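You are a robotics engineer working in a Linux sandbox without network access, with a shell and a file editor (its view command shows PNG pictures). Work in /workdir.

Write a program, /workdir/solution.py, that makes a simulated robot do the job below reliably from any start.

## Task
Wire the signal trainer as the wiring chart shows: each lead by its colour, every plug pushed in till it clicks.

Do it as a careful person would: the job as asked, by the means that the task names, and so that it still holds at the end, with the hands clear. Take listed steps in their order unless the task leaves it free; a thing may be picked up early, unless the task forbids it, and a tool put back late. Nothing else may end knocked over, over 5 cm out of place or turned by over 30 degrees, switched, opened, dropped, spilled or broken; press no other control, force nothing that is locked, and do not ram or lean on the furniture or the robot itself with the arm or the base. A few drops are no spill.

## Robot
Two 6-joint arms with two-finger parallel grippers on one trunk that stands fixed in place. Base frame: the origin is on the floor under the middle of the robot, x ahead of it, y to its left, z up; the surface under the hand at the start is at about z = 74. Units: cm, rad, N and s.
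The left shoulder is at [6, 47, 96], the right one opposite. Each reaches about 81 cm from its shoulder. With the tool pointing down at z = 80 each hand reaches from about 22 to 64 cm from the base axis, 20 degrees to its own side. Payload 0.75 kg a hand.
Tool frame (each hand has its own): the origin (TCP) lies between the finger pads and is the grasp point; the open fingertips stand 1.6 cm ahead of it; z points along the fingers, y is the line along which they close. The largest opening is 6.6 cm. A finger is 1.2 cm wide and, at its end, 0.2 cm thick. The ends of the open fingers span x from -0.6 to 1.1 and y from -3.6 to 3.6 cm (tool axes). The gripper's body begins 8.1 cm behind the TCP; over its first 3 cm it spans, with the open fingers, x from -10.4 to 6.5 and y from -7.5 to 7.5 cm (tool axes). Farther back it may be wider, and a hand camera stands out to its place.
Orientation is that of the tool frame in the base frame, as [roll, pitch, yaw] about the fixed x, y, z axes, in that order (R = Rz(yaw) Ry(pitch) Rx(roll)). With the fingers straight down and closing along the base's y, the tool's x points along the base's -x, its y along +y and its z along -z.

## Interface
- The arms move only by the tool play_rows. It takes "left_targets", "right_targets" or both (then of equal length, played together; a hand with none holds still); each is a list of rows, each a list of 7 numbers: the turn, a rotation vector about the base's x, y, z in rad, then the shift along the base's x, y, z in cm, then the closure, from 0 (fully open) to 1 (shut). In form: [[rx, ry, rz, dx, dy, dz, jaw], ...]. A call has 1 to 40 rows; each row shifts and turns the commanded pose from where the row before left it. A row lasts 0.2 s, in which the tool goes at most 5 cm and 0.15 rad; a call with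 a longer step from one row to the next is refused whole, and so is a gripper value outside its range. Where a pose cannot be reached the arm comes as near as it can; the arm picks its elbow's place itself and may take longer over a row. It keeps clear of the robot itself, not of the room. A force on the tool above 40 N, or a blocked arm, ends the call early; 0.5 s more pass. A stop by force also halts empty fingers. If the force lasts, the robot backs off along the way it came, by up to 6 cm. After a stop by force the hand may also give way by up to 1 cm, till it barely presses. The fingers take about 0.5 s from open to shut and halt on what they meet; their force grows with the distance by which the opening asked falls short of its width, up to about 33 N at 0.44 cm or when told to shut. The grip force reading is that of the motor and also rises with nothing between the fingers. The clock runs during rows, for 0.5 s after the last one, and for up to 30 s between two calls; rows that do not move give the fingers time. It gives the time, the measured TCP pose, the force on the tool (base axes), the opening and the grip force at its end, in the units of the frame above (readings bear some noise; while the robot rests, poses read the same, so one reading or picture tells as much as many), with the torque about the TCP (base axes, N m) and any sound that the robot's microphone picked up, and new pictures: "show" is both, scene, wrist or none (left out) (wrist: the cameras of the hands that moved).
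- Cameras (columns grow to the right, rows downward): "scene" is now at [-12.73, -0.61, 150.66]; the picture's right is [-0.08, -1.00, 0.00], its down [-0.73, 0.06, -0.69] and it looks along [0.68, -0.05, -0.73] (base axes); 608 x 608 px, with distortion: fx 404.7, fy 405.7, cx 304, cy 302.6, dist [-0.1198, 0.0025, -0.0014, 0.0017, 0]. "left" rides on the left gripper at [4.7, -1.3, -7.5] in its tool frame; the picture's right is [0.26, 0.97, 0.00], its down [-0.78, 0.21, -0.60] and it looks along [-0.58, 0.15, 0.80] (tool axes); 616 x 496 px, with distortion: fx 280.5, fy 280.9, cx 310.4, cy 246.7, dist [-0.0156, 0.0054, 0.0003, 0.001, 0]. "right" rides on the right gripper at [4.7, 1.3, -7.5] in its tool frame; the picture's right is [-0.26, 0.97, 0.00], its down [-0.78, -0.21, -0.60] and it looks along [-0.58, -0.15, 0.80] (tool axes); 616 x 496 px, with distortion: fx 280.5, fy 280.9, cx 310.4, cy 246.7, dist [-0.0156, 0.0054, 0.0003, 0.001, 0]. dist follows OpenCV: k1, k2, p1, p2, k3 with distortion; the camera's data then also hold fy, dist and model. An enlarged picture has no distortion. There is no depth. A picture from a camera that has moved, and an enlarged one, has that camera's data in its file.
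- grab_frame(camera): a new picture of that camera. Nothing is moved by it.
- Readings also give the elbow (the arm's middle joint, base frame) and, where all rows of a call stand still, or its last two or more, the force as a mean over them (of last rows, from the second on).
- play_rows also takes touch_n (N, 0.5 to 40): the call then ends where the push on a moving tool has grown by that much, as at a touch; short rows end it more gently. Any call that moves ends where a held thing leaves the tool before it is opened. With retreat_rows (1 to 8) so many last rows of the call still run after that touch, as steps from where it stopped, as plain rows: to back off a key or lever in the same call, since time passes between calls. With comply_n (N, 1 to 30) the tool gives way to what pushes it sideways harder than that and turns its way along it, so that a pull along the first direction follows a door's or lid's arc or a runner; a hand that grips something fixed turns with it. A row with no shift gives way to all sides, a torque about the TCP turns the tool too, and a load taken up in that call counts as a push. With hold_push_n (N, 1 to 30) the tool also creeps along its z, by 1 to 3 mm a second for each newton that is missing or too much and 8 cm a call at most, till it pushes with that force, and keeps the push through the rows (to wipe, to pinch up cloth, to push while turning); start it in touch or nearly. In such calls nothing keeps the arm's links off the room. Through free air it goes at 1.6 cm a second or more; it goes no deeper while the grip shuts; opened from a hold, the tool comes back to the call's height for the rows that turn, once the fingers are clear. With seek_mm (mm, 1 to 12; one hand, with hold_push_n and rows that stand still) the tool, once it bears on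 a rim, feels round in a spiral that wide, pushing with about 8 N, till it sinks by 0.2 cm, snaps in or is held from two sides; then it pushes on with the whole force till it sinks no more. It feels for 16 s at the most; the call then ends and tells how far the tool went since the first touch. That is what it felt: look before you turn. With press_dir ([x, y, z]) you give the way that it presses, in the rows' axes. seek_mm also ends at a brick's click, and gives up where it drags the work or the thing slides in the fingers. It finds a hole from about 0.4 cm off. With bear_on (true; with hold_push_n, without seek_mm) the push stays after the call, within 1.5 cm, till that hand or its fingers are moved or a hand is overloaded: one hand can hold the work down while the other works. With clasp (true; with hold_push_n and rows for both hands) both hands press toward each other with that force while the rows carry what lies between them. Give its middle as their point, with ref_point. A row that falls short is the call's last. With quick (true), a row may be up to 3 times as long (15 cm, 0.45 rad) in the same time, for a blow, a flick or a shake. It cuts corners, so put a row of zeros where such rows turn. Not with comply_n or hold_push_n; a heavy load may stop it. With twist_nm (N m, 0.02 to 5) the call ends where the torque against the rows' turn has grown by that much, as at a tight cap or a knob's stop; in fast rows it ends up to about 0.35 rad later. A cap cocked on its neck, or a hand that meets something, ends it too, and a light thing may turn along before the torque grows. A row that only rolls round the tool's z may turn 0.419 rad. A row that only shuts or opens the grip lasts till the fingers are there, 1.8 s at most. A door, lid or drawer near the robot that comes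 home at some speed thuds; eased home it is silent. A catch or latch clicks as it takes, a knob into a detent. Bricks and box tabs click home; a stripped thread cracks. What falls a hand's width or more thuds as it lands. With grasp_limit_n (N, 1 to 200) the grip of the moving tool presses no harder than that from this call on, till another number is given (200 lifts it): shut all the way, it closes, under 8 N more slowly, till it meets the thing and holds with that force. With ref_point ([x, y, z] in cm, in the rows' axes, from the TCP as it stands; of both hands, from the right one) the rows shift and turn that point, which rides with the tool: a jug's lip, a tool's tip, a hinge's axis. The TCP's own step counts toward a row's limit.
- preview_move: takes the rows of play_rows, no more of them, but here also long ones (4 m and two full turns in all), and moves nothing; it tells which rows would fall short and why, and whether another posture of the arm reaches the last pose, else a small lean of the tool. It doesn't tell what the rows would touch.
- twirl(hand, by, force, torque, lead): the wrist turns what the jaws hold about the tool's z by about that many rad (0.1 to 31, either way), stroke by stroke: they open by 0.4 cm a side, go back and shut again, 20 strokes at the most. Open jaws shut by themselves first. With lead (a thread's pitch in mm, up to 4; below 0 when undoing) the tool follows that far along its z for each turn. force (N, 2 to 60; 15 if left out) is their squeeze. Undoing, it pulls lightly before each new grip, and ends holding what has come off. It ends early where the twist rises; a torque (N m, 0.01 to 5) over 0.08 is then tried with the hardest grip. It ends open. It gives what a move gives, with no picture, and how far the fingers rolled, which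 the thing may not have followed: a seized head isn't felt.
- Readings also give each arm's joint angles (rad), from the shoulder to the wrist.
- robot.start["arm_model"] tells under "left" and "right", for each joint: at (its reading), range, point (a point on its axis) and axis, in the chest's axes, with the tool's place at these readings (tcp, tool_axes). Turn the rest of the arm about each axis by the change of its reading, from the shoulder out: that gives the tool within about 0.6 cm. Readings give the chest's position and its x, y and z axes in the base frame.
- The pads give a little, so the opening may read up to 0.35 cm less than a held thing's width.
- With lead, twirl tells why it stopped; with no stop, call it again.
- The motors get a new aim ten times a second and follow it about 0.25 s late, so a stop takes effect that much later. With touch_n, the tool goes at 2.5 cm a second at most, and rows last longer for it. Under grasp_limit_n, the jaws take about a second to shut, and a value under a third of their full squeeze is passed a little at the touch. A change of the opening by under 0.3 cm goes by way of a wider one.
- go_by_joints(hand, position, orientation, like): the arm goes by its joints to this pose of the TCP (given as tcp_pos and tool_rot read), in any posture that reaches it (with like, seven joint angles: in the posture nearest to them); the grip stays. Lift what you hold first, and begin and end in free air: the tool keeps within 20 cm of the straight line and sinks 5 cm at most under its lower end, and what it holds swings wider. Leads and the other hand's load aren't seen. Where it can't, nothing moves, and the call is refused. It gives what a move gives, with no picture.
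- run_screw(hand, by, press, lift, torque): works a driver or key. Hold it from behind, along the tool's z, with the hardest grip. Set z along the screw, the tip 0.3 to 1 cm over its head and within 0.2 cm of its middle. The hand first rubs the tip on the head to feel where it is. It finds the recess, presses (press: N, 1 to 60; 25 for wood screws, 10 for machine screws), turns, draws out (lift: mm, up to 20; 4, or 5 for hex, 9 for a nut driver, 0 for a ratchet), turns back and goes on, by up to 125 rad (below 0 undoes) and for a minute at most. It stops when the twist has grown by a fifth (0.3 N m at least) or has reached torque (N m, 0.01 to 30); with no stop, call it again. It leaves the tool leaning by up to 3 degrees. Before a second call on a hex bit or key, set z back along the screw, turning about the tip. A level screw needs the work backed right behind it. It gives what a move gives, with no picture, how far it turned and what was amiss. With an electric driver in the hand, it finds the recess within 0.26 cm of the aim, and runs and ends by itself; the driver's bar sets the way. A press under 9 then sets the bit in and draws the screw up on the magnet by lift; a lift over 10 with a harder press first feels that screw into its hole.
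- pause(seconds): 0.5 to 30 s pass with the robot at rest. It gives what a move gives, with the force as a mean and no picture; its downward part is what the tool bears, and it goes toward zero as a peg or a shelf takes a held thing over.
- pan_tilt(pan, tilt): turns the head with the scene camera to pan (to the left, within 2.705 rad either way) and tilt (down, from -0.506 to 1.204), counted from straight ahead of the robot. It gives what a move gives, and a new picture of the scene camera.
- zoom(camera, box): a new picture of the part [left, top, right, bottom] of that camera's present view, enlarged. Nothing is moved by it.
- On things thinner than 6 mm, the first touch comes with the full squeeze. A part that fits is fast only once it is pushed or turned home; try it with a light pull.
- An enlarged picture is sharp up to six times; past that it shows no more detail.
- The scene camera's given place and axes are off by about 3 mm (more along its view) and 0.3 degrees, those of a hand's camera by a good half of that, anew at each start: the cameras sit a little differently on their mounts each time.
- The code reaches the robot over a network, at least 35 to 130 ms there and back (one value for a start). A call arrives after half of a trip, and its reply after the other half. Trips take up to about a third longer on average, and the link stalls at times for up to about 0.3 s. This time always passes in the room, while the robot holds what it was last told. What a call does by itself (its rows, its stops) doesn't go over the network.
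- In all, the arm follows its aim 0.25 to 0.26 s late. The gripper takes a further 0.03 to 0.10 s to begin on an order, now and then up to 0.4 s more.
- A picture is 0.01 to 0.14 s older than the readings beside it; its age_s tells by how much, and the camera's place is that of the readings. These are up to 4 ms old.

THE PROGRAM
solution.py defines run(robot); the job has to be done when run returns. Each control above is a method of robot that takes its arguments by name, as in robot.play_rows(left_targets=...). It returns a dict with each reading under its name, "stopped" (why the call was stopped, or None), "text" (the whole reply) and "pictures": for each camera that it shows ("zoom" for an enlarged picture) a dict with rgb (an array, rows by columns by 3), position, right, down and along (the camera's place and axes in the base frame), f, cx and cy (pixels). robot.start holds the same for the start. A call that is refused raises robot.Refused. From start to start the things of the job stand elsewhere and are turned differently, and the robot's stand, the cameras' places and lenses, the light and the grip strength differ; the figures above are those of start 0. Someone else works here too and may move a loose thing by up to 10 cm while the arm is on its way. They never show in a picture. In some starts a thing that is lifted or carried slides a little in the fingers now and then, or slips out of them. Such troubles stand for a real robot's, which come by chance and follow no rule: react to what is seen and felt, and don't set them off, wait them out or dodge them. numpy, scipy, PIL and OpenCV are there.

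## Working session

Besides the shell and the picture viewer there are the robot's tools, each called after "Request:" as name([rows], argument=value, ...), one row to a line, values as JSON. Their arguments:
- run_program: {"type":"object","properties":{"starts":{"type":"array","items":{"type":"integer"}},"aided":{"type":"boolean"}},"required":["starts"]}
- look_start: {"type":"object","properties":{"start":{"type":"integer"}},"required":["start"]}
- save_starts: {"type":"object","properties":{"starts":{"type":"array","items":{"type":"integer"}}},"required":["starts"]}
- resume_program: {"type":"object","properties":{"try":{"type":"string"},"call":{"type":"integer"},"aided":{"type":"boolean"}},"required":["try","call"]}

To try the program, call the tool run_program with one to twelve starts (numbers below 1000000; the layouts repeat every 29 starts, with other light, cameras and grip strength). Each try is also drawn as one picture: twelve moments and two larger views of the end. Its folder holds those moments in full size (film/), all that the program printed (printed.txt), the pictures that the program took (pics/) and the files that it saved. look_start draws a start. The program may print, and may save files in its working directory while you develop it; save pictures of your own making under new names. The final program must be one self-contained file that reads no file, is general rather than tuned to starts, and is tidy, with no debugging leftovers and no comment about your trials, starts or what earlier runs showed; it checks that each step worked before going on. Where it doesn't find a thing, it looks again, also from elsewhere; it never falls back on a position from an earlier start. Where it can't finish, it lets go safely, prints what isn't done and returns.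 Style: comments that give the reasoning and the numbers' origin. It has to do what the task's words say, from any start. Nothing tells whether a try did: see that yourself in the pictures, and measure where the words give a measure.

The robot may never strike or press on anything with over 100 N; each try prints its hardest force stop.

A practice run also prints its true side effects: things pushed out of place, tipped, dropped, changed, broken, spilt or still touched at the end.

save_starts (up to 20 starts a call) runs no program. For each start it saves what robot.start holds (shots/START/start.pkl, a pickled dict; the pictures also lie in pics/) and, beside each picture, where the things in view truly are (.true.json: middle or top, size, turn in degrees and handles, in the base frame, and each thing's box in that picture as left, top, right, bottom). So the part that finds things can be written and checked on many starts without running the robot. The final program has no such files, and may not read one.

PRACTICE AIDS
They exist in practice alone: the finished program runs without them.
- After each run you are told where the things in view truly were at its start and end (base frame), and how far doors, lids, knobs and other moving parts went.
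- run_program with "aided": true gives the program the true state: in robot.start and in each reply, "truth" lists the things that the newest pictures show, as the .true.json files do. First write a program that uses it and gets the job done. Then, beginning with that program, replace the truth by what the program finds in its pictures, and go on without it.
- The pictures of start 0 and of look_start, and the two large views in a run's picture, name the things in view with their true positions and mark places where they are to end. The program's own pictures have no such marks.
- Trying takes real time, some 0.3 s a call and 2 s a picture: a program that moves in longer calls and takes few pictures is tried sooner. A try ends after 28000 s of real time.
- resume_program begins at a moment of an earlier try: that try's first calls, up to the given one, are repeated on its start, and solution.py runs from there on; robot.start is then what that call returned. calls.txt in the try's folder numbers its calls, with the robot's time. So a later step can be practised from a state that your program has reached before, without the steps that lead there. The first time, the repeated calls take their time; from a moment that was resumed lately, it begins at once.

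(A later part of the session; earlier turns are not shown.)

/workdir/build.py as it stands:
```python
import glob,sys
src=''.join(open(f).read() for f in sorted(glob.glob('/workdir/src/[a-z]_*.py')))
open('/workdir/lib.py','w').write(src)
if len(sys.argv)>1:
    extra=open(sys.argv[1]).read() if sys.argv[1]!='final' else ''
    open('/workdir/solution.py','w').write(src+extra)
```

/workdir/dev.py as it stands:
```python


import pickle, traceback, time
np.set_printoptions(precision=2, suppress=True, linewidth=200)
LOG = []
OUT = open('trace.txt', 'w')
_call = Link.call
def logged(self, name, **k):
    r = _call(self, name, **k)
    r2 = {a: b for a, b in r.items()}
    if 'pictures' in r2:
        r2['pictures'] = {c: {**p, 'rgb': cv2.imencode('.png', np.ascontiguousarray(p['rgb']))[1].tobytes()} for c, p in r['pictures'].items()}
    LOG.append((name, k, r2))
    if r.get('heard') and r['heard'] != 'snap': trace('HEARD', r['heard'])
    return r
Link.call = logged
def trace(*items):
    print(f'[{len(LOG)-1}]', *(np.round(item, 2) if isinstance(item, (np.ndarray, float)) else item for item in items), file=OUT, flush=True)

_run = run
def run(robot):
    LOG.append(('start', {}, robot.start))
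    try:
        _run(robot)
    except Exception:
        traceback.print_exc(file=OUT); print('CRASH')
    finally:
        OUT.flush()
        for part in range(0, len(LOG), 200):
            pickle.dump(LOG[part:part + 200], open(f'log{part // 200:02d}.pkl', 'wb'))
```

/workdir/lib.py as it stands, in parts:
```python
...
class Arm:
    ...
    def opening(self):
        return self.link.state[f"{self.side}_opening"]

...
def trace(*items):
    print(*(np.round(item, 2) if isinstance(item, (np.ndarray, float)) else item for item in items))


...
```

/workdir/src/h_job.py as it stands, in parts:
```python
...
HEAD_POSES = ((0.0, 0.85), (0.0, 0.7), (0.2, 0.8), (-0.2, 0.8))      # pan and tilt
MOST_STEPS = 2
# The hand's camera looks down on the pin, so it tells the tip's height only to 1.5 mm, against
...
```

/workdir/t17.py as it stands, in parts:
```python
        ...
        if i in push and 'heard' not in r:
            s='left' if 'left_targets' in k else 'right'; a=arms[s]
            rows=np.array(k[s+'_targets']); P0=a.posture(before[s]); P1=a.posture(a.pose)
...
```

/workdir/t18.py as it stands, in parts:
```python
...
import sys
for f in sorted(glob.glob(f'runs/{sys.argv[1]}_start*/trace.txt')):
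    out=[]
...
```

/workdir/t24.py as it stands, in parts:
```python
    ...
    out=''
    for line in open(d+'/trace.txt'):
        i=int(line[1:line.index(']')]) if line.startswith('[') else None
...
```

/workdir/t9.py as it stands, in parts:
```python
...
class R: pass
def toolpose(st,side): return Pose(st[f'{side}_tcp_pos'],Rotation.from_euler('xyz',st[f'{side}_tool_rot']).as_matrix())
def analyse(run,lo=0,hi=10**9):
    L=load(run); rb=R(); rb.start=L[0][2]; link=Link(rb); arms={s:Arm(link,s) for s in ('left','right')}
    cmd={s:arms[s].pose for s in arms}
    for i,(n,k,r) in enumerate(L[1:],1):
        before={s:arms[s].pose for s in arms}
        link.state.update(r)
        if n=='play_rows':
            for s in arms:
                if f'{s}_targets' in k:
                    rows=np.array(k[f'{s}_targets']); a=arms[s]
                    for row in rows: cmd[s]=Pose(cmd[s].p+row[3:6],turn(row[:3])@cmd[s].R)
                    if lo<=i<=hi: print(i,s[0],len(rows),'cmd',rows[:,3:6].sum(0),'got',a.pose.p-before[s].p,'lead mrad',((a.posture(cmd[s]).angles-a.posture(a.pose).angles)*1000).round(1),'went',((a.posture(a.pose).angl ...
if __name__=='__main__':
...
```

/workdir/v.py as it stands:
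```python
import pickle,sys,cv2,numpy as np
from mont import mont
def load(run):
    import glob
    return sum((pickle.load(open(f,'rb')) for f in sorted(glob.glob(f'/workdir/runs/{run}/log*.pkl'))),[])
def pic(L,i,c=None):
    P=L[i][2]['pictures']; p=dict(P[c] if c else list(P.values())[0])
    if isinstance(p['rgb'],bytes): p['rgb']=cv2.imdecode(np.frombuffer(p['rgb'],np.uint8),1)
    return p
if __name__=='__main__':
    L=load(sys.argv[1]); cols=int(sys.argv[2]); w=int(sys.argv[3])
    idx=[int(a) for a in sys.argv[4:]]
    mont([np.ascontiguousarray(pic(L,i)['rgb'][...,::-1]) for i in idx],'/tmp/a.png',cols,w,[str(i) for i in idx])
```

```bash
cd /workdir; sed -i 's/^MOST_STEPS = 2/MOST_STEPS = 22/' src/h_job.py; python3 build.py dev.py; python3 undef.py
```

```text
undefined {}
unused []
long lines [(1078, 132), (1082, 162), (1083, 139), (1352, 136), (1433, 210), (1434, 132)]
```

Request:
run_program(starts=[0,1,2,3,4,5,6,7,8,9,10,16], aided=true)

```text
start 0: the program ran to its end; ended at 758 s after 502 calls; force stops 0; side effects: none; picture: runs/015_start0/film.png
truly, at the start (base frame, cm): yellow lead middle [25.0, 0.9, 74.3]; yellow plug middle [22.6, 22.8, 74.6], turned -44.0 degrees; yellow plug middle [27.0, -21.0, 74.6], turned -46.0 degrees; black lead middle [41.3, 6.7, 74.3]; black plug middle [39.9, 28.5, 74.6], turned -33.0 degrees; black plug middle [39.4, -15.3, 74.6], turned -46.0 degrees; red lead middle [35.7, -9.4, 74.3]; red plug middle [35.5, 12.6, 74.6], turned -93.0 degrees; red plug middle [35.6, -31.4, 74.6], turned -51.0 degrees; green lead middle [46.6, -12.0, 74.3]; green plug middle [45.0, 9.6, 74.6], turned -81.0 degrees; green plug middle [44.3, -33.8, 74.6], turned -79.0 degrees; blue lead middle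 [48.7, -4.8, 74.4]; blue plug middle [52.3, 15.7, 74.6], turned -155.0 degrees; blue plug middle [42.6, -25.2, 74.6], turned -172.0 degrees; flat card box lid flap middle [40.5, 37.2, 74.1], turned to 0.0 degrees (shut 90.0, open 0.0)
truly, at the end (base frame, cm): yellow lead middle [40.9, 6.0, 75.6]; yellow plug middle [52.5, 10.7, 77.6], turned -86.0 degrees; yellow plug middle [52.5, 4.3, 77.6], turned -90.0 degrees; black lead middle [47.4, -13.8, 77.8]; black plug middle [52.5, -18.4, 77.6], turned -91.0 degrees; black plug middle [52.5, -24.8, 77.6], turned 89.0 degrees; red lead middle [42.0, 10.9, 76.1]; red plug middle [52.5, 23.1, 77.6], turned 91.0 degrees; red plug middle [52.5, -0.2, 77.6], turned -89.0 degrees; green lead middle [44.0, -16.7, 76.4]; green plug middle [52.5, -9.5, 77.6], turned 83.0 degrees; green plug middle [52.5, -31.1, 77.6], turned 90.0 degrees; blue lead middle [42.2, 4.5, 75.5]; blue plug middle [52.4, 16.9, 77.5], turned 82.0 degrees; blue plug middle [52.5, -4.8, 77.6], turned -86.0 degrees; flat card box right lid wing middle [29.8, 46.7, 74.1], turned to 0.0 degrees (shut 90.0, open 0.0)
truly, parts that move: flat card box lid flap turns from 90 (shut) to 0 (open) degrees: 0 at the start, 0 to 0 on the way, 0 at the end; flat card box right lid wing turns from 90 (shut) to 0 (open) degrees: 0 at the start, 0 to 0 on the way, 0 at the end

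start 1: the program ran to its end; ended at 687 s after 470 calls; force stops 1, the hardest at 40 N; side effects: none; picture: runs/015_start1/film.png
truly, at the start (base frame, cm): yellow lead middle [25.7, -2.5, 74.3]; yellow plug middle [27.6, 19.5, 74.6], turned -55.0 degrees; yellow plug middle [23.5, -24.3, 74.6], turned -57.0 degrees; black lead middle [37.1, -6.7, 74.3]; black plug middle [31.6, 14.4, 74.6], turned -37.0 degrees; black plug middle [40.2, -28.4, 74.6], turned -55.0 degrees; red lead middle [35.9, -5.6, 74.4]; red plug middle [36.2, 15.9, 74.6], turned 29.0 degrees; red plug middle [33.5, -27.2, 74.6], turned -147.0 degrees; green lead middle [45.8, 10.1, 74.3]; green plug middle [47.1, 32.1, 74.6], turned -61.0 degrees; green plug middle [44.2, -11.8, 74.6], turned -57.0 degrees; blue lead middle [50.2, -7.4, 74.3]; blue plug middle [50.6, 14.6, 74.6], turned -51.0 degrees; blue plug middle [51.6, -29.3, 74.6], turned -56.0 degrees; flat card box lid flap middle [40.5, 42.2, 74.1], turned to 0.0 degrees (shut 90.0, open 0.0)
truly, at the end (base frame, cm): yellow lead middle [47.0, 5.5, 77.8]; yellow plug middle [52.5, 15.7, 77.6], turned 89.0 degrees; yellow plug middle [52.5, 9.3, 77.6], turned -90.0 degrees; black lead middle [48.3, -8.1, 78.3]; black plug middle [52.3, -13.4, 77.6], turned -93.0 degrees; black plug middle [52.3, -19.8, 77.6], turned -75.0 degrees; red lead middle [50.8, 10.7, 79.1]; red plug middle [61.9, 2.7, 79.4], turned -47.0 degrees; green lead middle [46.4, -11.2, 76.8]; green plug middle [52.5, -4.5, 77.6], turned -93.0 degrees; green plug middle [52.5, -26.0, 77.6], turned 89.0 degrees; blue lead middle [42.2, 9.4, 75.6]; blue plug middle [52.5, 0.3, 77.6], turned -91.0 degrees; solenoid coil middle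 [37.7, -39.8, 76.1], turned -93.0 degrees; solenoid coil middle [37.7, -45.8, 76.1], turned -86.0 degrees; silencer middle [32.0, -55.5, 77.4], turned 90.0 degrees
truly, parts that move: flat card box lid flap turns from 90 (shut) to 0 (open) degrees: 0 at the start, 0 to 0 on the way, 0 at the end; flat card box right lid wing turns from 90 (shut) to 0 (open) degrees: 0 at the start, 0 to 0 on the way, 0 at the end
Giving up: the left hand was stopped: stopped in row 5 (left hand): the force on the tool passed its limit at 40 N (the readings are from after the stop); the commanded pose is now the measured one.

start 2: the program ran to its end; ended at 799 s after 533 calls; force stops 0; side effects: none; picture: runs/015_start2/film.png
truly, at the start (base frame, cm): yellow lead middle [27.3, -5.5, 74.3]; yellow plug middle [22.8, 16.0, 74.6], turned -38.0 degrees; yellow plug middle [31.5, -27.1, 74.6], turned -41.0 degrees; black lead middle [32.2, 10.1, 74.3]; black plug middle [34.0, 32.1, 74.6], turned -60.0 degrees; black plug middle [30.1, -11.8, 74.6], turned -63.0 degrees; red lead middle [37.4, -5.4, 74.3]; red plug middle [35.1, 16.6, 74.6], turned -177.0 degrees; red plug middle [40.2, -27.2, 74.6], turned -4.0 degrees; green lead middle [44.4, -8.4, 74.3]; green plug middle [40.4, 13.2, 74.6], turned -53.0 degrees; green plug middle [48.1, -30.1, 74.6], turned -50.0 degrees; blue lead middle [47.5, 6.7, 74.3]; blue plug middle [45.6, 28.6, 74.6], turned -58.0 degrees; blue plug middle [49.1, -15.3, 74.6], turned -62.0 degrees; solenoid coil middle [37.7, -39.8, 76.1], turned -93.0 degrees
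truly, at the end (base frame, cm): yellow lead middle [40.8, 11.6, 75.7]; yellow plug middle [52.5, 15.7, 77.6], turned 88.0 degrees; yellow plug middle [52.5, 9.3, 77.6], turned 92.0 degrees; black lead middle [40.8, -17.5, 75.9]; black plug middle [52.5, -13.5, 77.6], turned -96.0 degrees; black plug middle [52.5, -19.9, 77.6], turned 88.0 degrees; red lead middle [41.9, 15.8, 76.0]; red plug middle [52.5, 28.1, 77.6], turned 89.0 degrees; red plug middle [52.5, 4.8, 77.6], turned 86.0 degrees; green lead middle [43.2, -11.9, 75.4]; green plug middle [52.4, -4.5, 77.6], turned -89.0 degrees; green plug middle [52.4, -26.1, 77.6], turned 93.0 degrees; blue lead middle [44.6, 7.7, 76.0]; blue plug middle [52.5, 21.9, 77.6], turned -91.0 degrees; blue plug middle [52.5, 0.3, 77.6], turned -86.0 degrees; solenoid coil middle [37.7, -39.8, 76.1], turned -93.0 degrees
truly, parts that move: flat card box right lid wing turns from 90 (shut) to 0 (open) degrees: 0 at the start, 0 to 0 on the way, 0 at the end; flat card box lid flap turns from 90 (shut) to 0 (open) degrees: 0 at the start, 0 to 0 on the way, 0 at the end
Setback: the right hand was stopped: stopped in row 7 (right hand): the arm was blocked; the commanded pose is now the measured one.
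Setback: the right hand was stopped: stopped in row 10 (right hand): the arm was blocked; the commanded pose is now the measured one.

start 3: the program ran to its end; ended at 857 s after 576 calls; force stops 2, the hardest at 74 N; side effects: none; picture: runs/015_start3/film.png
truly, at the start (base frame, cm): yellow lead middle [24.2, 9.9, 74.3]; yellow plug middle [22.7, 31.9, 74.6], turned -46.0 degrees; yellow plug middle [25.3, -12.0, 74.6], turned -49.0 degrees; black lead middle [27.7, -3.6, 74.3]; black plug middle [27.3, 18.4, 74.6], turned -63.0 degrees; black plug middle [27.8, -25.6, 74.6], turned -59.0 degrees; red lead middle [36.4, -0.3, 74.3]; red plug middle [34.8, 21.7, 74.6], turned -89.0 degrees; red plug middle [37.6, -22.2, 74.6], turned -48.0 degrees; green lead middle [52.3, 12.7, 74.3]; green plug middle [53.6, 34.7, 74.6], turned -67.0 degrees; green plug middle [50.6, -9.2, 74.6], turned -64.0 degrees; blue lead middle [47.8, 1.0, 74.3]; blue plug middle [50.5, 22.8, 74.6], turned -70.0 degrees; blue plug middle [44.8, -20.8, 74.6], turned -74.0 degrees; solenoid coil middle [37.7, -39.8, 76.1], turned -93.0 degrees
truly, at the end (base frame, cm): yellow lead middle [44.7, 6.6, 76.4]; yellow plug middle [52.4, 15.7, 77.6], turned 94.0 degrees; yellow plug middle [52.5, 9.3, 77.6], turned 92.0 degrees; black lead middle [48.0, -8.8, 76.5]; black plug middle [52.4, -13.5, 77.6], turned 89.0 degrees; black plug middle [52.5, -19.9, 77.6], turned 95.0 degrees; red lead middle [45.7, 11.8, 76.7]; red plug middle [52.3, 28.1, 77.6], turned 90.0 degrees; red plug middle [52.4, 4.7, 77.6], turned -89.0 degrees; green lead middle [46.7, -10.7, 76.0]; green plug middle [52.5, -4.5, 77.6], turned -92.0 degrees; green plug middle [52.5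, -26.1, 77.6], turned 91.0 degrees; blue lead middle [42.1, 9.8, 75.4]; blue plug middle [52.5, 21.9, 77.6], turned 84.0 degrees; blue plug middle [52.5, 0.3, 77.5], turned -99.0 degrees; solenoid coil middle [37.7, -39.8, 76.1], turned -93.0 degrees
truly, parts that move: flat card box right lid wing turns from 90 (shut) to 0 (open) degrees: 0 at the start, 0 to 0 on the way, 0 at the end; flat card box lid flap turns from 90 (shut) to 0 (open) degrees: 0 at the start, 0 to 0 on the way, 0 at the end
Setback: the left hand was stopped: stopped in row 5 (left hand): the force on the tool passed its limit at 40 N (the readings are from after the stop); the commanded pose is now the measured one.
Setback: the left hand was stopped: stopped in row 1 (left hand): the force on the tool passed its limit at 74 N (the readings are from after the stop); the commanded pose is now the measured one.
Setback: the left hand was stopped: stopped in row 16 (left hand): the arm was blocked; the commanded pose is now the measured one.

start 4: the program ran to its end; ended at 962 s after 618 calls; force stops 0; side effects: none; picture: runs/015_start4/film.png
truly, at the start (base frame, cm): yellow lead middle [24.3, 6.7, 74.3]; yellow plug middle [22.4, 28.6, 74.6], turned -45.0 degrees; yellow plug middle [25.9, -15.2, 74.6], turned -48.0 degrees; black lead middle [29.8, -2.5, 74.3]; black plug middle [31.6, 19.4, 74.6], turned -68.0 degrees; black plug middle [27.8, -24.4, 74.6], turned -65.0 degrees; red lead middle [46.9, -3.2, 74.3]; red plug middle [44.9, 18.6, 74.6], turned 160.0 degrees; red plug middle [48.2, -25.1, 74.6], turned -52.0 degrees; green lead middle [47.2, 11.9, 74.4]; green plug middle [52.8, 33.1, 74.6], turned -170.0 degrees; green plug middle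 [42.2, -9.3, 74.6], turned -8.0 degrees; blue lead middle [47.4, 17.3, 74.5]; blue plug middle [49.2, 39.0, 74.6], turned -168.0 degrees; blue plug middle [48.8, -4.7, 74.6], turned -39.0 degrees; solenoid coil middle [37.7, -34.8, 76.1], turned -93.0 degrees
truly, at the end (base frame, cm): yellow lead middle [40.9, 17.7, 75.6]; yellow plug middle [52.5, 20.7, 77.6], turned 84.0 degrees; yellow plug middle [52.4, 14.3, 77.6], turned -89.0 degrees; black lead middle [41.0, -10.7, 75.7]; black plug middle [52.5, -8.5, 77.6], turned 87.0 degrees; black plug middle [52.5, -14.9, 77.6], turned 114.0 degrees; red lead middle [42.0, 21.6, 75.9]; red plug middle [52.5, 9.8, 77.6], turned -90.0 degrees; red plug middle [52.5, 33.1, 77.6], turned -89.0 degrees; green lead middle [41.7, -11.0, 76.2]; green plug middle [52.5, 0.5, 77.6], turned 92.0 degrees; green plug middle [52.5, -21.1, 77.6], turned 91.0 degrees; blue lead middle [42.5, 15.9, 76.2]; blue plug middle [52.5, 5.3, 77.6], turned -88.0 degrees; blue plug middle [52.4, 26.9, 77.6], turned 91.0 degrees; silencer middle [32.0, -50.5, 77.4], turned 90.0 degrees
truly, parts that move: flat card box lid flap turns from 90 (shut) to 0 (open) degrees: 0 at the start, 0 to 0 on the way, 0 at the end
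The blue plug has come out of its socket.

start 5: the program ran to its end; ended at 706 s after 488 calls; force stops 0; side effects: none; picture: runs/015_start5/film.png
truly, at the start (base frame, cm): yellow lead middle [28.8, -8.1, 74.3]; yellow plug middle [26.6, 13.8, 74.6], turned -41.0 degrees; yellow plug middle [31.6, -29.9, 74.6], turned -48.0 degrees; black lead middle [32.7, 10.3, 74.3]; black plug middle [34.8, 32.2, 74.6], turned -77.0 degrees; black plug middle [30.8, -11.6, 74.6], turned -64.0 degrees; red lead middle [36.7, 2.7, 74.3]; red plug middle [37.2, 24.7, 74.6], turned -95.0 degrees; red plug middle [35.9, -19.3, 74.6], turned -53.0 degrees; green lead middle [46.2, 12.5, 74.3]; green plug middle [50.4, 33.7, 74.6], turned -93.0 degrees; green plug middle [41.3, -8.5, 74.6], turned -91.0 degrees; blue lead middle [44.8, 8.3, 74.4]; blue plug middle [43.1, 30.2, 74.6], turned 2.0 degrees; blue plug middle [47.4, -13.5, 74.6], turned -150.0 degrees; flat card box lid flap middle [40.5, 42.2, 74.1], turned to 0.0 degrees (shut 90.0, open 0.0)
truly, at the end (base frame, cm): yellow lead middle [44.5, 6.9, 76.4]; yellow plug middle [52.5, 15.7, 77.6], turned 87.0 degrees; yellow plug middle [52.5, 9.3, 77.6], turned -89.0 degrees; black lead middle [40.8, -17.4, 75.8]; black plug middle [52.5, -13.5, 77.6], turned 139.0 degrees; black plug middle [52.5, -19.9, 77.6], turned 90.0 degrees; red lead middle [45.9, 12.4, 77.5]; red plug middle [52.5, 4.8, 77.6], turned -86.0 degrees; red plug middle [52.4, 28.1, 77.6], turned -89.0 degrees; green lead middle [44.6, -11.2, 76.0]; green plug middle [52.5, -4.4, 77.6], turned -93.0 degrees; green plug middle [52.5, -26.1, 77.6], turned 90.0 degrees; blue lead middle [42.5, 8.8, 76.0]; blue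 plug middle [52.5, 21.9, 77.6], turned -90.0 degrees; blue plug middle [52.5, 0.3, 77.6], turned -90.0 degrees; solenoid coil middle [37.7, -39.8, 76.1], turned -93.0 degrees
truly, parts that move: flat card box lid flap turns from 90 (shut) to 0 (open) degrees: 0 at the start, 0 to 0 on the way, 0 at the end; flat card box right lid wing turns from 90 (shut) to 0 (open) degrees: 0 at the start, 0 to 0 on the way, 0 at the end

start 6: the program ran to its end; ended at 867 s after 535 calls; force stops 1, the hardest at 40 N; side effects: none; picture: runs/015_start6/film.png
truly, at the start (base frame, cm): yellow lead middle [29.4, -9.0, 74.3]; yellow plug middle [23.8, 11.9, 74.6], turned 4.0 degrees; yellow plug middle [31.7, -30.7, 74.6], turned -59.0 degrees; black lead middle [27.6, 2.6, 74.4]; black plug middle [28.0, 24.5, 74.6], turned -50.0 degrees; black plug middle [27.8, -19.2, 74.6], turned -167.0 degrees; red lead middle [38.6, 11.5, 74.3]; red plug middle [38.1, 33.5, 74.6], turned -92.0 degrees; red plug middle [38.8, -10.5, 74.6], turned -50.0 degrees; green lead middle [46.0, 9.2, 74.3]; green plug middle [49.4, 30.9, 74.6], turned -73.0 degrees; green plug middle [41.3, -12.4, 74.6], turned -59.0 degrees; blue lead middle [45.0, -5.5, 74.3]; blue plug middle [49.4, 16.1, 74.6], turned -113.0 degrees; blue plug middle [41.0, -27.2, 74.6], turned -74.0 degrees; solenoid coil middle [37.7, -39.8, 76.1], turned -93.0 degrees
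truly, at the end (base frame, cm): yellow lead middle [40.8, 11.6, 75.8]; yellow plug middle [52.5, 15.7, 77.6], turned 74.0 degrees; yellow plug middle [52.4, 9.3, 77.6], turned 89.0 degrees; black lead middle [37.1, -16.1, 76.0]; black plug middle [39.3, -8.2, 74.6], turned 128.0 degrees; black plug middle [52.5, -19.9, 77.6], turned 95.0 degrees; red lead middle [42.0, 16.1, 75.7]; red plug middle [52.5, 28.1, 77.6], turned 89.0 degrees; red plug middle [52.5, 4.8, 77.6], turned -90.0 degrees; green lead middle [43.8, -11.4, 76.4]; green plug middle [52.4, -4.5, 77.6], turned -90.0 degrees; green plug middle [52.5, -26.0, 77.6], turned -91.0 degrees; blue lead middle [42.3, 9.4, 75.6]; blue plug middle [52.5, 21.9, 77.6], turned 89.0 degrees; blue plug middle [52.5, 0.3, 77.6], turned -89.0 degrees; solenoid coil middle [37.7, -39.8, 76.1], turned -93.0 degrees
truly, parts that move: flat card box right lid wing turns from 90 (shut) to 0 (open) degrees: 0 at the start, 0 to 0 on the way, 0 at the end; flat card box lid flap turns from 90 (shut) to 0 (open) degrees: 0 at the start, 0 to 0 on the way, 0 at the end
Setback: the right hand was stopped: stopped in row 4 (right hand): the force on the tool passed its limit at 40 N (the readings are from after the stop); the commanded pose is now the measured one.
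Setback: the black plug is not where the head saw it.
Setback: the black plug is not where the head saw it.
Setback: the black plug is not where the head saw it.
Setback: the black plug is not where the head saw it.
Setback: the black plug does not show where it should.
Setback: the black plug does not show where it should.
Setback: the black plug is not where the head saw it.
Setback: the black plug is not where the head saw it.
Setback: the black plug does not show where it should.
Setback: the black plug is not where the head saw it.

start 7: the program ran to its end; ended at 772 s after 547 calls; force stops 0; side effects: none; picture: runs/015_start7/film.png
truly, at the start (base frame, cm): yellow lead middle [24.5, 12.2, 74.3]; yellow plug middle [23.5, 34.1, 74.6], turned -47.0 degrees; yellow plug middle [25.1, -9.8, 74.6], turned -50.0 degrees; black lead middle [34.4, 9.3, 74.3]; black plug middle [35.8, 31.2, 74.6], turned 26.0 degrees; black plug middle [32.8, -12.7, 74.7], turned -93.0 degrees; red lead middle [33.0, -5.5, 74.4]; red plug middle [34.4, 16.4, 74.7], turned -95.0 degrees; red plug middle [31.5, -27.4, 74.6], turned -36.0 degrees; green lead middle [41.6, -2.9, 74.3]; green plug middle [42.4, 19.1, 74.6], turned -66.0 degrees; green plug middle [40.4, -24.9, 74.6], turned -63.0 degrees; blue lead middle [46.3, -8.6, 74.3]; blue plug middle [45.5, 13.4, 74.6], turned -61.0 degrees; blue plug middle [46.7, -30.6, 74.6], turned -65.0 degrees; flat card box lid flap middle [40.5, 42.2, 74.1], turned to 0.0 degrees (shut 90.0, open 0.0)
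truly, at the end (base frame, cm): yellow lead middle [40.8, 11.7, 75.9]; yellow plug middle [52.5, 15.7, 77.6], turned 88.0 degrees; yellow plug middle [52.5, 9.3, 77.6], turned 92.0 degrees; black lead middle [40.9, -18.0, 75.9]; black plug middle [52.5, -13.5, 77.6], turned -120.0 degrees; black plug middle [52.5, -19.9, 77.6], turned 89.0 degrees; red lead middle [42.0, 16.3, 75.7]; red plug middle [52.5, 28.1, 77.6], turned 89.0 degrees; red plug middle [52.5, 4.8, 77.6], turned 88.0 degrees; green lead middle [42.0, -15.4, 75.5]; green plug middle [52.5, -4.4, 77.6], turned -91.0 degrees; green plug middle [52.5, -26.1, 77.6], turned 91.0 degrees; blue lead middle [45.0, 6.7, 76.3]; blue plug middle [52.5, 21.9, 77.6], turned -89.0 degrees; blue plug middle [52.4, 0.3, 77.6], turned -91.0 degrees; solenoid coil middle [37.7, -39.8, 76.1], turned -93.0 degrees
truly, parts that move: flat card box lid flap turns from 90 (shut) to 0 (open) degrees: 0 at the start, 0 to 0 on the way, 0 at the end; flat card box right lid wing turns from 90 (shut) to 0 (open) degrees: 0 at the start, 0 to 0 on the way, 0 at the end

start 8: the program ran to its end; ended at 1050 s after 659 calls; force stops 11, the hardest at 50 N; side effects: patch black a is still touched; picture: runs/015_start8/film.png
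truly, at the start (base frame, cm): yellow lead middle [29.4, 0.9, 74.4]; yellow plug middle [27.7, 22.8, 74.7], turned -84.0 degrees; yellow plug middle [30.4, -21.0, 74.6], turned 28.0 degrees; black lead middle [28.5, 15.9, 74.3]; black plug middle [26.2, 37.8, 74.6], turned -4.0 degrees; black plug middle [30.6, -5.9, 74.7], turned -83.0 degrees; red lead middle [37.8, 10.2, 74.3]; red plug middle [38.0, 32.2, 74.6], turned -94.0 degrees; red plug middle [37.3, -11.8, 74.6], turned -52.0 degrees; green lead middle [42.6, 5.0, 74.3]; green plug middle [42.0, 27.0, 74.6], turned -62.0 degrees; green plug middle [42.8, -17.0, 74.6], turned -59.0 degrees; blue lead middle [50.4, 2.9, 74.3]; blue plug middle [50.5, 24.9, 74.6], turned -63.0 degrees; blue plug middle [50.0, -19.1, 74.6], turned -67.0 degrees; solenoid coil middle [37.7, -34.8, 76.1], turned -93.0 degrees
truly, at the end (base frame, cm): yellow lead middle [47.0, 7.3, 79.7]; yellow plug middle [52.4, 20.1, 77.7], turned 124.0 degrees; yellow plug middle [52.4, 13.5, 77.7], turned 109.0 degrees; black lead middle [41.8, -10.5, 84.4]; black plug middle [31.6, -24.3, 92.6], turned 143.0 degrees; black plug middle [52.5, -14.6, 77.7], turned 75.0 degrees; red lead middle [46.2, 16.8, 75.9]; red plug middle [52.4, 33.0, 77.6], turned 89.0 degrees; red plug middle [52.3, 9.7, 77.6], turned 92.0 degrees; green lead middle [42.8, -9.8, 75.6]; green plug middle [52.2, -3.9, 77.6], turned 88.0 degrees; green plug middle [52.4, -21.1, 77.6], turned 94.0 degrees; blue lead middle [45.6, 11.6, 76.4]; blue plug middle [52.5, 26.9, 77.6], turned 92.0 degrees; blue plug middle [52.4, 5.3, 77.6], turned -91.0 degrees; solenoid coil middle [37.7, -34.8, 76.1], turned -93.0 degrees
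truly, parts that move: flat card box lid flap turns from 90 (shut) to 0 (open) degrees: 0 at the start, 0 to 0 on the way, 0 at the end
dings are from after the stop); the commanded pose is now the measured one.
While letting go, the right hand was stopped: stopped in row 7 (right hand): the force on the tool passed its limit at 40 N (the readings are from after the stop); the commanded pose is now the measured one.
While letting go, the right hand was stopped: stopped in row 5 (right hand): the force on the tool passed its limit at 46 N (the readings are from after the stop); the commanded pose is now the measured one.
Setback: the fingers closed to 0.06 cm on the green plug.
Setback: the fingers closed to 0.02 cm on the red plug.
Setback: the right hand was stopped: stopped in row 3 (right hand): the force on the tool passed its limit at 40 N (the readings are from after the stop); the commanded pose is now the measured one.
While letting go, the right hand was stopped: stopped in row 5 (right hand): the force on the tool passed its limit at 40 N (the readings are from after the stop); the commanded pose is now the measured one.
While letting go, the right hand was stopped: stopped in row 5 (right hand): the force on the tool passed its limit at 40 N (the readings are from after the stop); the commanded pose is now the measured one.
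Setback: the left hand was stopped: stopped in row 4 (left hand): the arm was blocked; the commanded pose is now the measured one.
Setback: the right hand was stopped: stopped in row 2 (right hand): the force on the tool passed its limit at 40 N (the readings are from after the stop); the commanded pose is now the measured one.
While letting go, the right hand was stopped: stopped in row 6 (right hand): the force on the tool passed its limit at 40 N (the readings are from after the stop); the commanded pose is now the measured one.
While letting go, the right hand was stopped: stopped in row 4 (right hand): the force on the tool passed its limit at 50 N (the readings are from after the stop); the commanded pose is now the measured one.
Setback: the left hand was stopped: stopped in row 4 (left hand): the arm was blocked; the commanded pose is now the measured one.
Setback: the right hand was stopped: stopped in row 16 (right hand): the force on the tool passed its limit at 40 N (the readings are from after the stop); the commanded pose is now the measured one.
Giving up: the right hand was stopped: stopped in row 11 (right hand): the force on the tool passed its limit at 40 N (the readings are from after the stop); the commanded pose is now the measured one.

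start 9: the program ran to its end; ended at 900 s after 597 calls; force stops 2, the hardest at 40 N; side effects: none; picture: runs/015_start9/film.png
truly, at the start (base frame, cm): yellow lead middle [33.4, -3.4, 74.3]; yellow plug middle [34.5, 18.6, 74.6], turned -38.0 degrees; yellow plug middle [31.9, -25.4, 74.6], turned -40.0 degrees; black lead middle [31.5, 4.4, 74.3]; black plug middle [32.0, 26.4, 74.6], turned -69.0 degrees; black plug middle [28.9, -17.4, 74.6], turned -57.0 degrees; red lead middle [37.4, -1.6, 74.3]; red plug middle [38.9, 20.3, 74.6], turned -97.0 degrees; red plug middle [35.6, -23.6, 74.6], turned -56.0 degrees; green lead middle [47.6, -2.4, 74.4]; green plug middle [44.0, 19.3, 74.7], turned -83.0 degrees; green plug middle [50.9, -24.1, 74.6], turned -6.0 degrees; blue lead middle [47.2, 16.0, 74.3]; blue plug middle [49.6, 37.8, 74.6], turned -54.0 degrees; blue plug middle [44.6, -5.8, 74.6], turned -122.0 degrees; solenoid coil middle [37.7, -34.8, 76.1], turned -93.0 degrees
truly, at the end (base frame, cm): yellow lead middle [43.8, 11.3, 76.3]; yellow plug middle [52.4, 20.7, 77.6], turned 84.0 degrees; yellow plug middle [52.5, 14.3, 77.6], turned 99.0 degrees; black lead middle [44.5, -4.7, 76.3]; black plug middle [52.4, -8.5, 77.6], turned 90.0 degrees; black plug middle [52.2, -14.8, 77.6], turned 93.0 degrees; red lead middle [44.3, 17.8, 75.3]; red plug middle [52.4, 33.1, 77.6], turned 88.0 degrees; red plug middle [40.2, 7.7, 75.3], turned 167.0 degrees; green lead middle [42.3, -9.5, 75.3]; green plug middle [52.4, 0.6, 77.6], turned -88.0 degrees; green plug middle [52.5, -21.1, 77.6], turned 93.0 degrees; blue lead middle [45.4, 11.4, 76.0]; blue plug middle [52.3, 26.9, 77.6], turned 84.0 degrees;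 blue plug middle [52.5, 5.3, 77.6], turned -91.0 degrees; silencer middle [32.0, -50.5, 77.4], turned 90.0 degrees
truly, parts that move: flat card box lid flap turns from 90 (shut) to 0 (open) degrees: 0 at the start, 0 to 0 on the way, 0 at the end
Setback: the left hand was stopped: stopped in row 4 (left hand): the arm was blocked (hand on something outside); the commanded pose is now the measured one.
Setback: the left hand was stopped: stopped in row 15 (left hand): the force on the tool passed its limit at 40 N (the readings are from after the stop); the commanded pose is now the measured one.
Setback: the left hand was stopped: stopped in row 16 (left hand): the force on the tool passed its limit at 40 N (the readings are from after the stop); the commanded pose is now the measured one.
Giving up: no plug is in reach.

start 10: the program ran to its end; ended at 934 s after 611 calls; force stops 3, the hardest at 65 N; side effects: patch red lead is still touched; picture: runs/015_start10/film.png
truly, at the start (base frame, cm): yellow lead middle [26.1, 5.1, 74.3]; yellow plug middle [26.8, 27.1, 74.6], turned -52.0 degrees; yellow plug middle [24.9, -16.9, 74.6], turned -55.0 degrees; black lead middle [34.0, 11.2, 74.3]; black plug middle [34.9, 33.2, 74.6], turned -64.0 degrees; black plug middle [32.8, -10.8, 74.6], turned -53.0 degrees; red lead middle [37.8, -5.7, 74.4]; red plug middle [41.9, 15.8, 74.9], turned 171.0 degrees; red plug middle [37.6, -27.6, 74.6], turned -1.0 degrees; green lead middle [41.4, -1.2, 74.3]; green plug middle [40.8, 20.8, 74.7], turned 90.0 degrees; green plug middle [41.7, -23.2, 74.6], turned -37.0 degrees; blue lead middle [47.9, 9.2, 74.3]; blue plug middle [46.1, 31.1, 74.6], turned -58.0 degrees; blue plug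 middle [49.5, -12.7, 74.6], turned -62.0 degrees; flat card box lid flap middle [40.5, 42.2, 74.1], turned to 0.0 degrees (shut 90.0, open 0.0)
truly, at the end (base frame, cm): yellow lead middle [42.0, 7.9, 75.9]; yellow plug middle [52.5, 15.7, 77.6], turned 87.0 degrees; yellow plug middle [52.2, 9.2, 77.6], turned -127.0 degrees; black lead middle [40.7, -17.7, 75.8]; black plug middle [52.4, -13.5, 77.6], turned -106.0 degrees; black plug middle [52.4, -19.9, 77.6], turned 91.0 degrees; red lead middle [41.8, 8.7, 78.9]; red plug middle [46.3, 24.3, 74.7], turned 112.0 degrees; red plug middle [52.3, 4.6, 77.8], turned 27.0 degrees; green lead middle [39.6, -13.7, 75.0]; green plug middle [39.4, 6.8, 74.7], turned -114.0 degrees; green plug middle [52.5, -26.1, 77.6], turned 91.0 degrees; blue lead middle [41.9, 9.6, 76.0]; blue plug middle [52.5, 21.9, 77.6], turned 94.0 degrees; blue plug middle [52.5, 0.3, 77.6], turned -92.0 degrees; flat card box right lid wing middle [29.8, 51.7, 74.1], turned to 0.0 degrees (shut 90.0, open 0.0)
truly, parts that move: flat card box lid flap turns from 90 (shut) to 0 (open) degrees: 0 at the start, 0 to 0 on the way, 0 at the end; flat card box right lid wing turns from 90 (shut) to 0 (open) degrees: 0 at the start, 0 to 0 on the way, 0 at the end
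Setback: the red plug does not go in.
Setback: the left hand was stopped: stopped in row 4 (left hand): the arm was blocked; the commanded pose is now the measured one.
Setback: the right hand was stopped: stopped in row 13 (right hand): the force on the tool passed its limit at 40 N (the readings are from after the stop); the commanded pose is now the measured one.
Setback: the right hand was stopped: stopped in row 9 (right hand): the force on the tool passed its limit at 40 N (the readings are from after the stop); the commanded pose is now the measured one.
Giving up: the right hand was stopped: stopped in row 4 (right hand): the force on the tool passed its limit at 65 N (the readings are from after the stop); the commanded pose is now the measured one.

start 16: the program ran to its end; ended at 490 s after 329 calls; force stops 1, the hardest at 55 N; side effects: none; picture: runs/015_start16/film.png
truly, at the start (base frame, cm): yellow lead middle [27.4, -24.1, 74.3]; yellow plug middle [26.5, -2.1, 74.6], turned -48.0 degrees; yellow plug middle [28.0, -46.0, 74.6], turned -50.0 degrees; black lead middle [39.4, -18.4, 74.4]; black plug middle [31.2, 1.6, 74.6], turned -21.0 degrees; black plug middle [43.4, -39.9, 74.6], turned -33.0 degrees; red lead middle [35.1, -13.1, 74.3]; red plug middle [35.5, 8.7, 74.6], turned -87.0 degrees; red plug middle [33.6, -34.9, 74.6], turned -65.0 degrees; green lead middle [46.6, 0.6, 74.3]; green plug middle [40.4, 21.7, 74.6], turned -47.0 degrees; green plug middle [52.5, -20.6, 74.6], turned -44.0 degrees; blue lead middle [48.3, -19.3, 74.3]; blue plug middle [45.2, 2.5, 74.6], turned -55.0 degrees; blue plug middle [51.0, -41.1, 74.6], turned -59.0 degrees; solenoid coil middle [37.7, -49.8, 76.1], turned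 -93.0 degrees
truly, at the end (base frame, cm): yellow lead middle [27.4, -24.1, 74.3]; yellow plug middle [26.5, -2.1, 74.6], turned -48.0 degrees; yellow plug middle [28.0, -46.0, 74.6], turned -50.0 degrees; black lead middle [38.5, -19.0, 75.0]; black plug middle [39.4, 0.5, 74.6], turned -56.0 degrees; black plug middle [52.5, -29.9, 77.6], turned 91.0 degrees; red lead middle [42.2, 5.5, 75.8]; red plug middle [52.5, 18.1, 77.6], turned 88.0 degrees; red plug middle [52.5, -5.2, 77.6], turned -89.0 degrees; green lead middle [39.0, -26.0, 75.1]; green plug middle [42.3, -7.3, 74.7], turned 43.0 degrees; green plug middle [52.5, -36.1, 77.6], turned 90.0 degrees; blue lead middle [43.3, -2.1, 75.7]; blue plug middle [52.4, 11.9, 77.6], turned -91.0 degrees; blue plug middle [52.2, -9.6, 77.6], turned -92.0 degrees; flat card box right lid wing middle [29.8, 41.7, 74.1], turned to 0.0 degrees (shut 90.0, open 0.0)
truly, parts that move: flat card box right lid wing turns from 90 (shut) to 0 (open) degrees: 0 at the start, 0 to 0 on the way, 0 at the end; flat card box lid flap turns from 90 (shut) to 0 (open) degrees: 0 at the start, 0 to 0 on the way, 0 at the end
Giving up: the right hand was stopped: stopped in row 4 (right hand): the force on the tool passed its limit at 55 N (the readings are from after the stop); the commanded pose is now the measured one.
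```

```bash
cd /workdir; cat > t27.py <<'EOF'
from t9 import *
import sys,glob
for d in sorted(glob.glob(f'runs/{sys.argv[1]}_start*')):
    L=load(d[5:]); T=[l.rstrip() for l in open(d+'/trace.txt') if l.startswith('[')]
    n=0
    for i,(name,k,r) in enumerate(L):
        if r.get('stopped') and name=='play_rows':
            n+=1
            if n>3: break
            side='left' if 'left_targets' in k else 'right'
            prev=[l for l in T if int(l[1:l.index(']')])<i]
            plan=[l for l in prev if 'PLAN' in l][-1]
            j=max(j for j in range(i) if f'{side}_tcp_pos' in L[j][2])
            print(d[9:],i,r['stopped'][11:70],'rows',len(k[side+'_targets']),'from',np.round(L[j][2][side+'_tcp_pos'],1),'at',np.round(r[side+'_tcp_pos'],1),'F',r[side+'_ft_force'],'open',r[side+'_opening'])
            print('     ',plan[:110]); print('     ',prev[-2][:90],'|',prev[-1][:90])
EOF
python3 t27.py 015
```

```text
start1 470 row 5 (left hand): the force on the tool passed its limit a rows 13 from [32.8 12.4 79. ] at [32.5 14.1 84.7] F [-4.4, 6.4, 1.7] open 2.29
      [448] PLAN Relay red [38.88 -7.88 74.65] -120.0 left [ 1.    0.49 -0.35  0.  ] cost 4.57 3.07 [35.4  12.46 74.
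      [466]   lower [-0.03  0.08 -0.33] [ 18.2 -24.5  10.7] | [469]   travel left [ 30.  42. 100.] [-1.41]
start10 550 row 4 (left hand): the arm was blocked; the commanded pose  rows 4 from [39.4 -0.4 76.6] at [40.2  0.  76.2] F [4.0, -2.0, -1.4] open 1.22
      [534] PLAN Relay green [36.75  9.12 74.65] 90.0 left [1.  0.  0.  0.9] cost 6.26 4.76 [37.53 -1.6  74.65] -5.8
      [548]   lower [-1.63 -1.05  0.14] [-2.4 21.2  3. ] | [549]   lower [-1.2  -0.68  0.06] [-0.4 24.1  4.7]
start10 575 row 13 (right hand): the force on the tool passed its limit rows 16 from [36.5  7.5 78.4] at [38.9 -0.6 82.7] F [3.8, 4.7, -0.5] open 1.2
      [562] PLAN Relay green [37.88  9.5  74.65] 90.0 right [ 0.    0.49  0.17 -2.7 ] cost 7.97 7.97 [41.52 -6.6  74
      [573]   gripped 1.2 | [574]   travel right [38.61 -6.3  79.19] [-4.1]
start10 601 row 9 (right hand): the force on the tool passed its limit  rows 15 from [38.1  7.5 78. ] at [39.2  3.1 82.6] F [2.3, 3.6, -1.6] open 1.22
      [587] PLAN Relay green [39.    7.12 74.65] 70.0 right [0.   0.49 0.   0.  ] cost 6.49 7.99 [41.52 -6.6  74.65]
      [599]   gripped 1.23 | [600]   travel right [41.29 -6.58 78.94] [-2.57]
start16 329 row 4 (right hand): the force on the tool passed its limit  rows 11 from [ 40.  -13.3  80. ] at [ 40.3 -15.4  84.8] F [-6.2, -7.1, 0.3] open 1.28
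      [305] PLAN Relay green [40.75 -3.88 74.65] 70.0 right [ 0.    0.26  0.   -2.7 ] cost 1.83 0.33 [ 42.74 -15.07 
      [325]   lower [-0.17 -0.   -0.6 ] [ 1.5 -1.3 19.3] | [328]   travel right [ 30. -42. 100.] [-6.25]
start2 436 row 7 (right hand): the arm was blocked; the commanded pose rows 7 from [41.3 -0.3 77.7] at [41.7 -0.7 77.1] F [-6.7, -10.2, 1.8] open 1.2
      [422] PLAN Relay red [39.12 -8.75 74.65] -90.0 right [1.  0.  0.  0.9] cost 5.77 4.27 [38.07  2.15 74.65] 5.6 
      [433]   travel right [38.83  0.88 79.24] [-3.18] | [435]   lower [-2.48  1.66 -0.08] [  5.8 -10.1   4.5]
start2 462 row 10 (right hand): the arm was blocked; the commanded pos rows 10 from [40.7 -2.6 78.1] at [42.3 -2.3 76.9] F [1.0, -2.4, 0.3] open 1.2
      [448] PLAN Relay red [38.5  -9.38 74.65] -90.0 right [1. 0. 0. 0.] cost 5.25 5.25 [38.07  2.15 74.65] 5.6 -0.3
      [459]   gripped 1.2 | [460]   travel right [37.93  0.79 78.96] [-3.6]
start3 292 row 5 (left hand): the force on the tool passed its limit a rows 6 from [50.3 -3.3 78.4] at [50.4 -3.2 78.1] F [-3.6, 3.9, 1.9] open 1.2
      [267] PLAN Direct green [44.5   7.62 74.65] 60.0 left [1.   0.49 0.17 0.  ] cost 2.9 -1.1 6 0.44
      [289]   disc [-0.   -0.02  0.02] 0.88 tip [ 0.    1.1  -0.07] [-25.8   0.2   1.2] | [291]   disc [ 0.03  0.   -0.01] 0.8 tip [-0.03  0.71 -0.15] [-26.3   0.7   1. ]
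start3 465 row 1 (left hand): the force on the tool passed its limit a rows 1 from [44.6 10.8 76. ] at [46.1 11.7 76.4] F [-1.1, 0.5, -0.1] open 1.2
      [454] PLAN Relay green [44.5   9.88 74.65] 100.0 left [1.   0.   0.17 0.9 ] cost 5.38 4.38 [38.39 -2.48 74.65]
      [463]   lower [ 0.24  0.35 -0.44] [ 1.4 -3.5 13.4] | [464]   grasp miss [ 0.37 -0.22 -0.34]
start3 520 row 16 (left hand): the arm was blocked; the commanded pose rows 17 from [45.5 10.6 78.4] at [46.1  5.9 77.2] F [-6.8, 11.4, 0.8] open 1.18
      [508] PLAN Relay green [45.25 10.12 74.65] 90.0 left [1.   0.26 0.17 0.9 ] cost 5.08 5.58 [38.38 -4.98 74.65] 
      [518]   gripped 1.19 | [519]   travel left [38.9  -3.69 78.99] [-0.55]
start6 112 row 4 (right hand): the force on the tool passed its limit  rows 4 from [ 50.5 -13.6  78.4] at [ 50.4 -13.2  78.2] F [0.1, -0.5, 0.5] open 1.2
      [75] PLAN Direct black [ 35.62 -11.38  74.65] 170.0 right [1.   0.49 0.   0.  ] cost 0.22 -3.78 8 0.0
      [110]   ask [ 0.6  -0.11 -0.12  3.  ] [ 0.44  0.06 -0.2 ] [-21.   -8.    2.1] | [111]   ask [ 0.9  -0.11 -0.12  3.  ] [ 0.45  0.1  -0.23] [-25.9 -10.5   3.3]
start8 262 row 3 (right hand): the force on the tool passed its limit  rows 3 from [49. -5. 77.] at [48.9 -5.8 77.5] F [3.1, 2.5, -3.3] open 0.25
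      [250] PLAN Relay green [55.25 -4.75 74.65] -10.0 right [ 1.    0.49 -0.17 -2.7 ] cost 4.32 -0.18 [43.91 -7.4  
      [260]   grasp miss [-0.02 -0.04  0.56] | [261]   gripped 0.26
start8 264 row 7 (right hand): the force on the tool passed its limit  rows 7 from [48.9 -3.9 77.2] at [49.1 -4.  76.2] F [-5.6, -6.3, 3.9] open 0.22
      [250] PLAN Relay green [55.25 -4.75 74.65] -10.0 right [ 1.    0.49 -0.17 -2.7 ] cost 4.32 -0.18 [43.91 -7.4  
      [262] SETBACK the right hand was stopped: stopped in row 3 (right hand): the force on the  | [262]   travel right [51.77 -4.84 78.59] [2.12 2.12 2.12 2.12 2.12 2.12]
start8 266 row 5 (right hand): the force on the tool passed its limit  rows 6 from [49.  -3.8 77.6] at [49.2 -3.2 77. ] F [-6.5, -7.2, 3.8] open 0.24
      [250] PLAN Relay green [55.25 -4.75 74.65] -10.0 right [ 1.    0.49 -0.17 -2.7 ] cost 4.32 -0.18 [43.91 -7.4  
      [262]   travel right [51.77 -4.84 78.59] [2.12 2.12 2.12 2.12 2.12 2.12] | [264]   travel right [51.77 -4.84 78.59] [2.12 2.12 2.12 2.12 2.12 2.12]
start9 110 row 4 (left hand): the arm was blocked (hand on something o rows 6 from [48.1  6.6 83. ] at [49.2  7.6 82.6] F [4.7, -2.8, -3.9] open 1.33
      [90] PLAN Direct green [42.62 12.88 74.65] 80.0 left [1.   0.49 0.17 0.  ] cost 3.41 -0.59 6 0.35
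      [107]   travel left [46.18  5.07 83.88] [-1.47] | [109]   socket [-0.96  0.38  1.08 -0.01 -4.25 -2.55]
start9 388 row 15 (left hand): the force on the tool passed its limit  rows 34 from [35.2 -1.4 77.5] at [37.5  4.3 82.2] F [5.7, -8.1, -0.5] open 1.22
      [375] PLAN Relay red [35.25 -2.75 74.65] -100.0 left [ 1.    0.49  0.   -0.9 ] cost 3.15 1.65 [37.01 17.42 74.
      [386]   gripped 1.21 | [387]   travel left [35.68 16.51 77.86] [-2.53]
start9 560 row 16 (left hand): the force on the tool passed its limit  rows 30 from [39.6  0.4 78.3] at [38.7  2.8 82.1] F [1.9, -2.9, -1.6] open 1.07
      [546] PLAN Relay red [40.88  0.12 74.65] -160.0 left [ 0.   -0.26 -0.17 -0.9 ] cost 4.17 2.67 [39.   12.41 74.
      [558]   gripped 1.26 | [559]   travel left [38.69 12.2  78.86] [-3.55]
```

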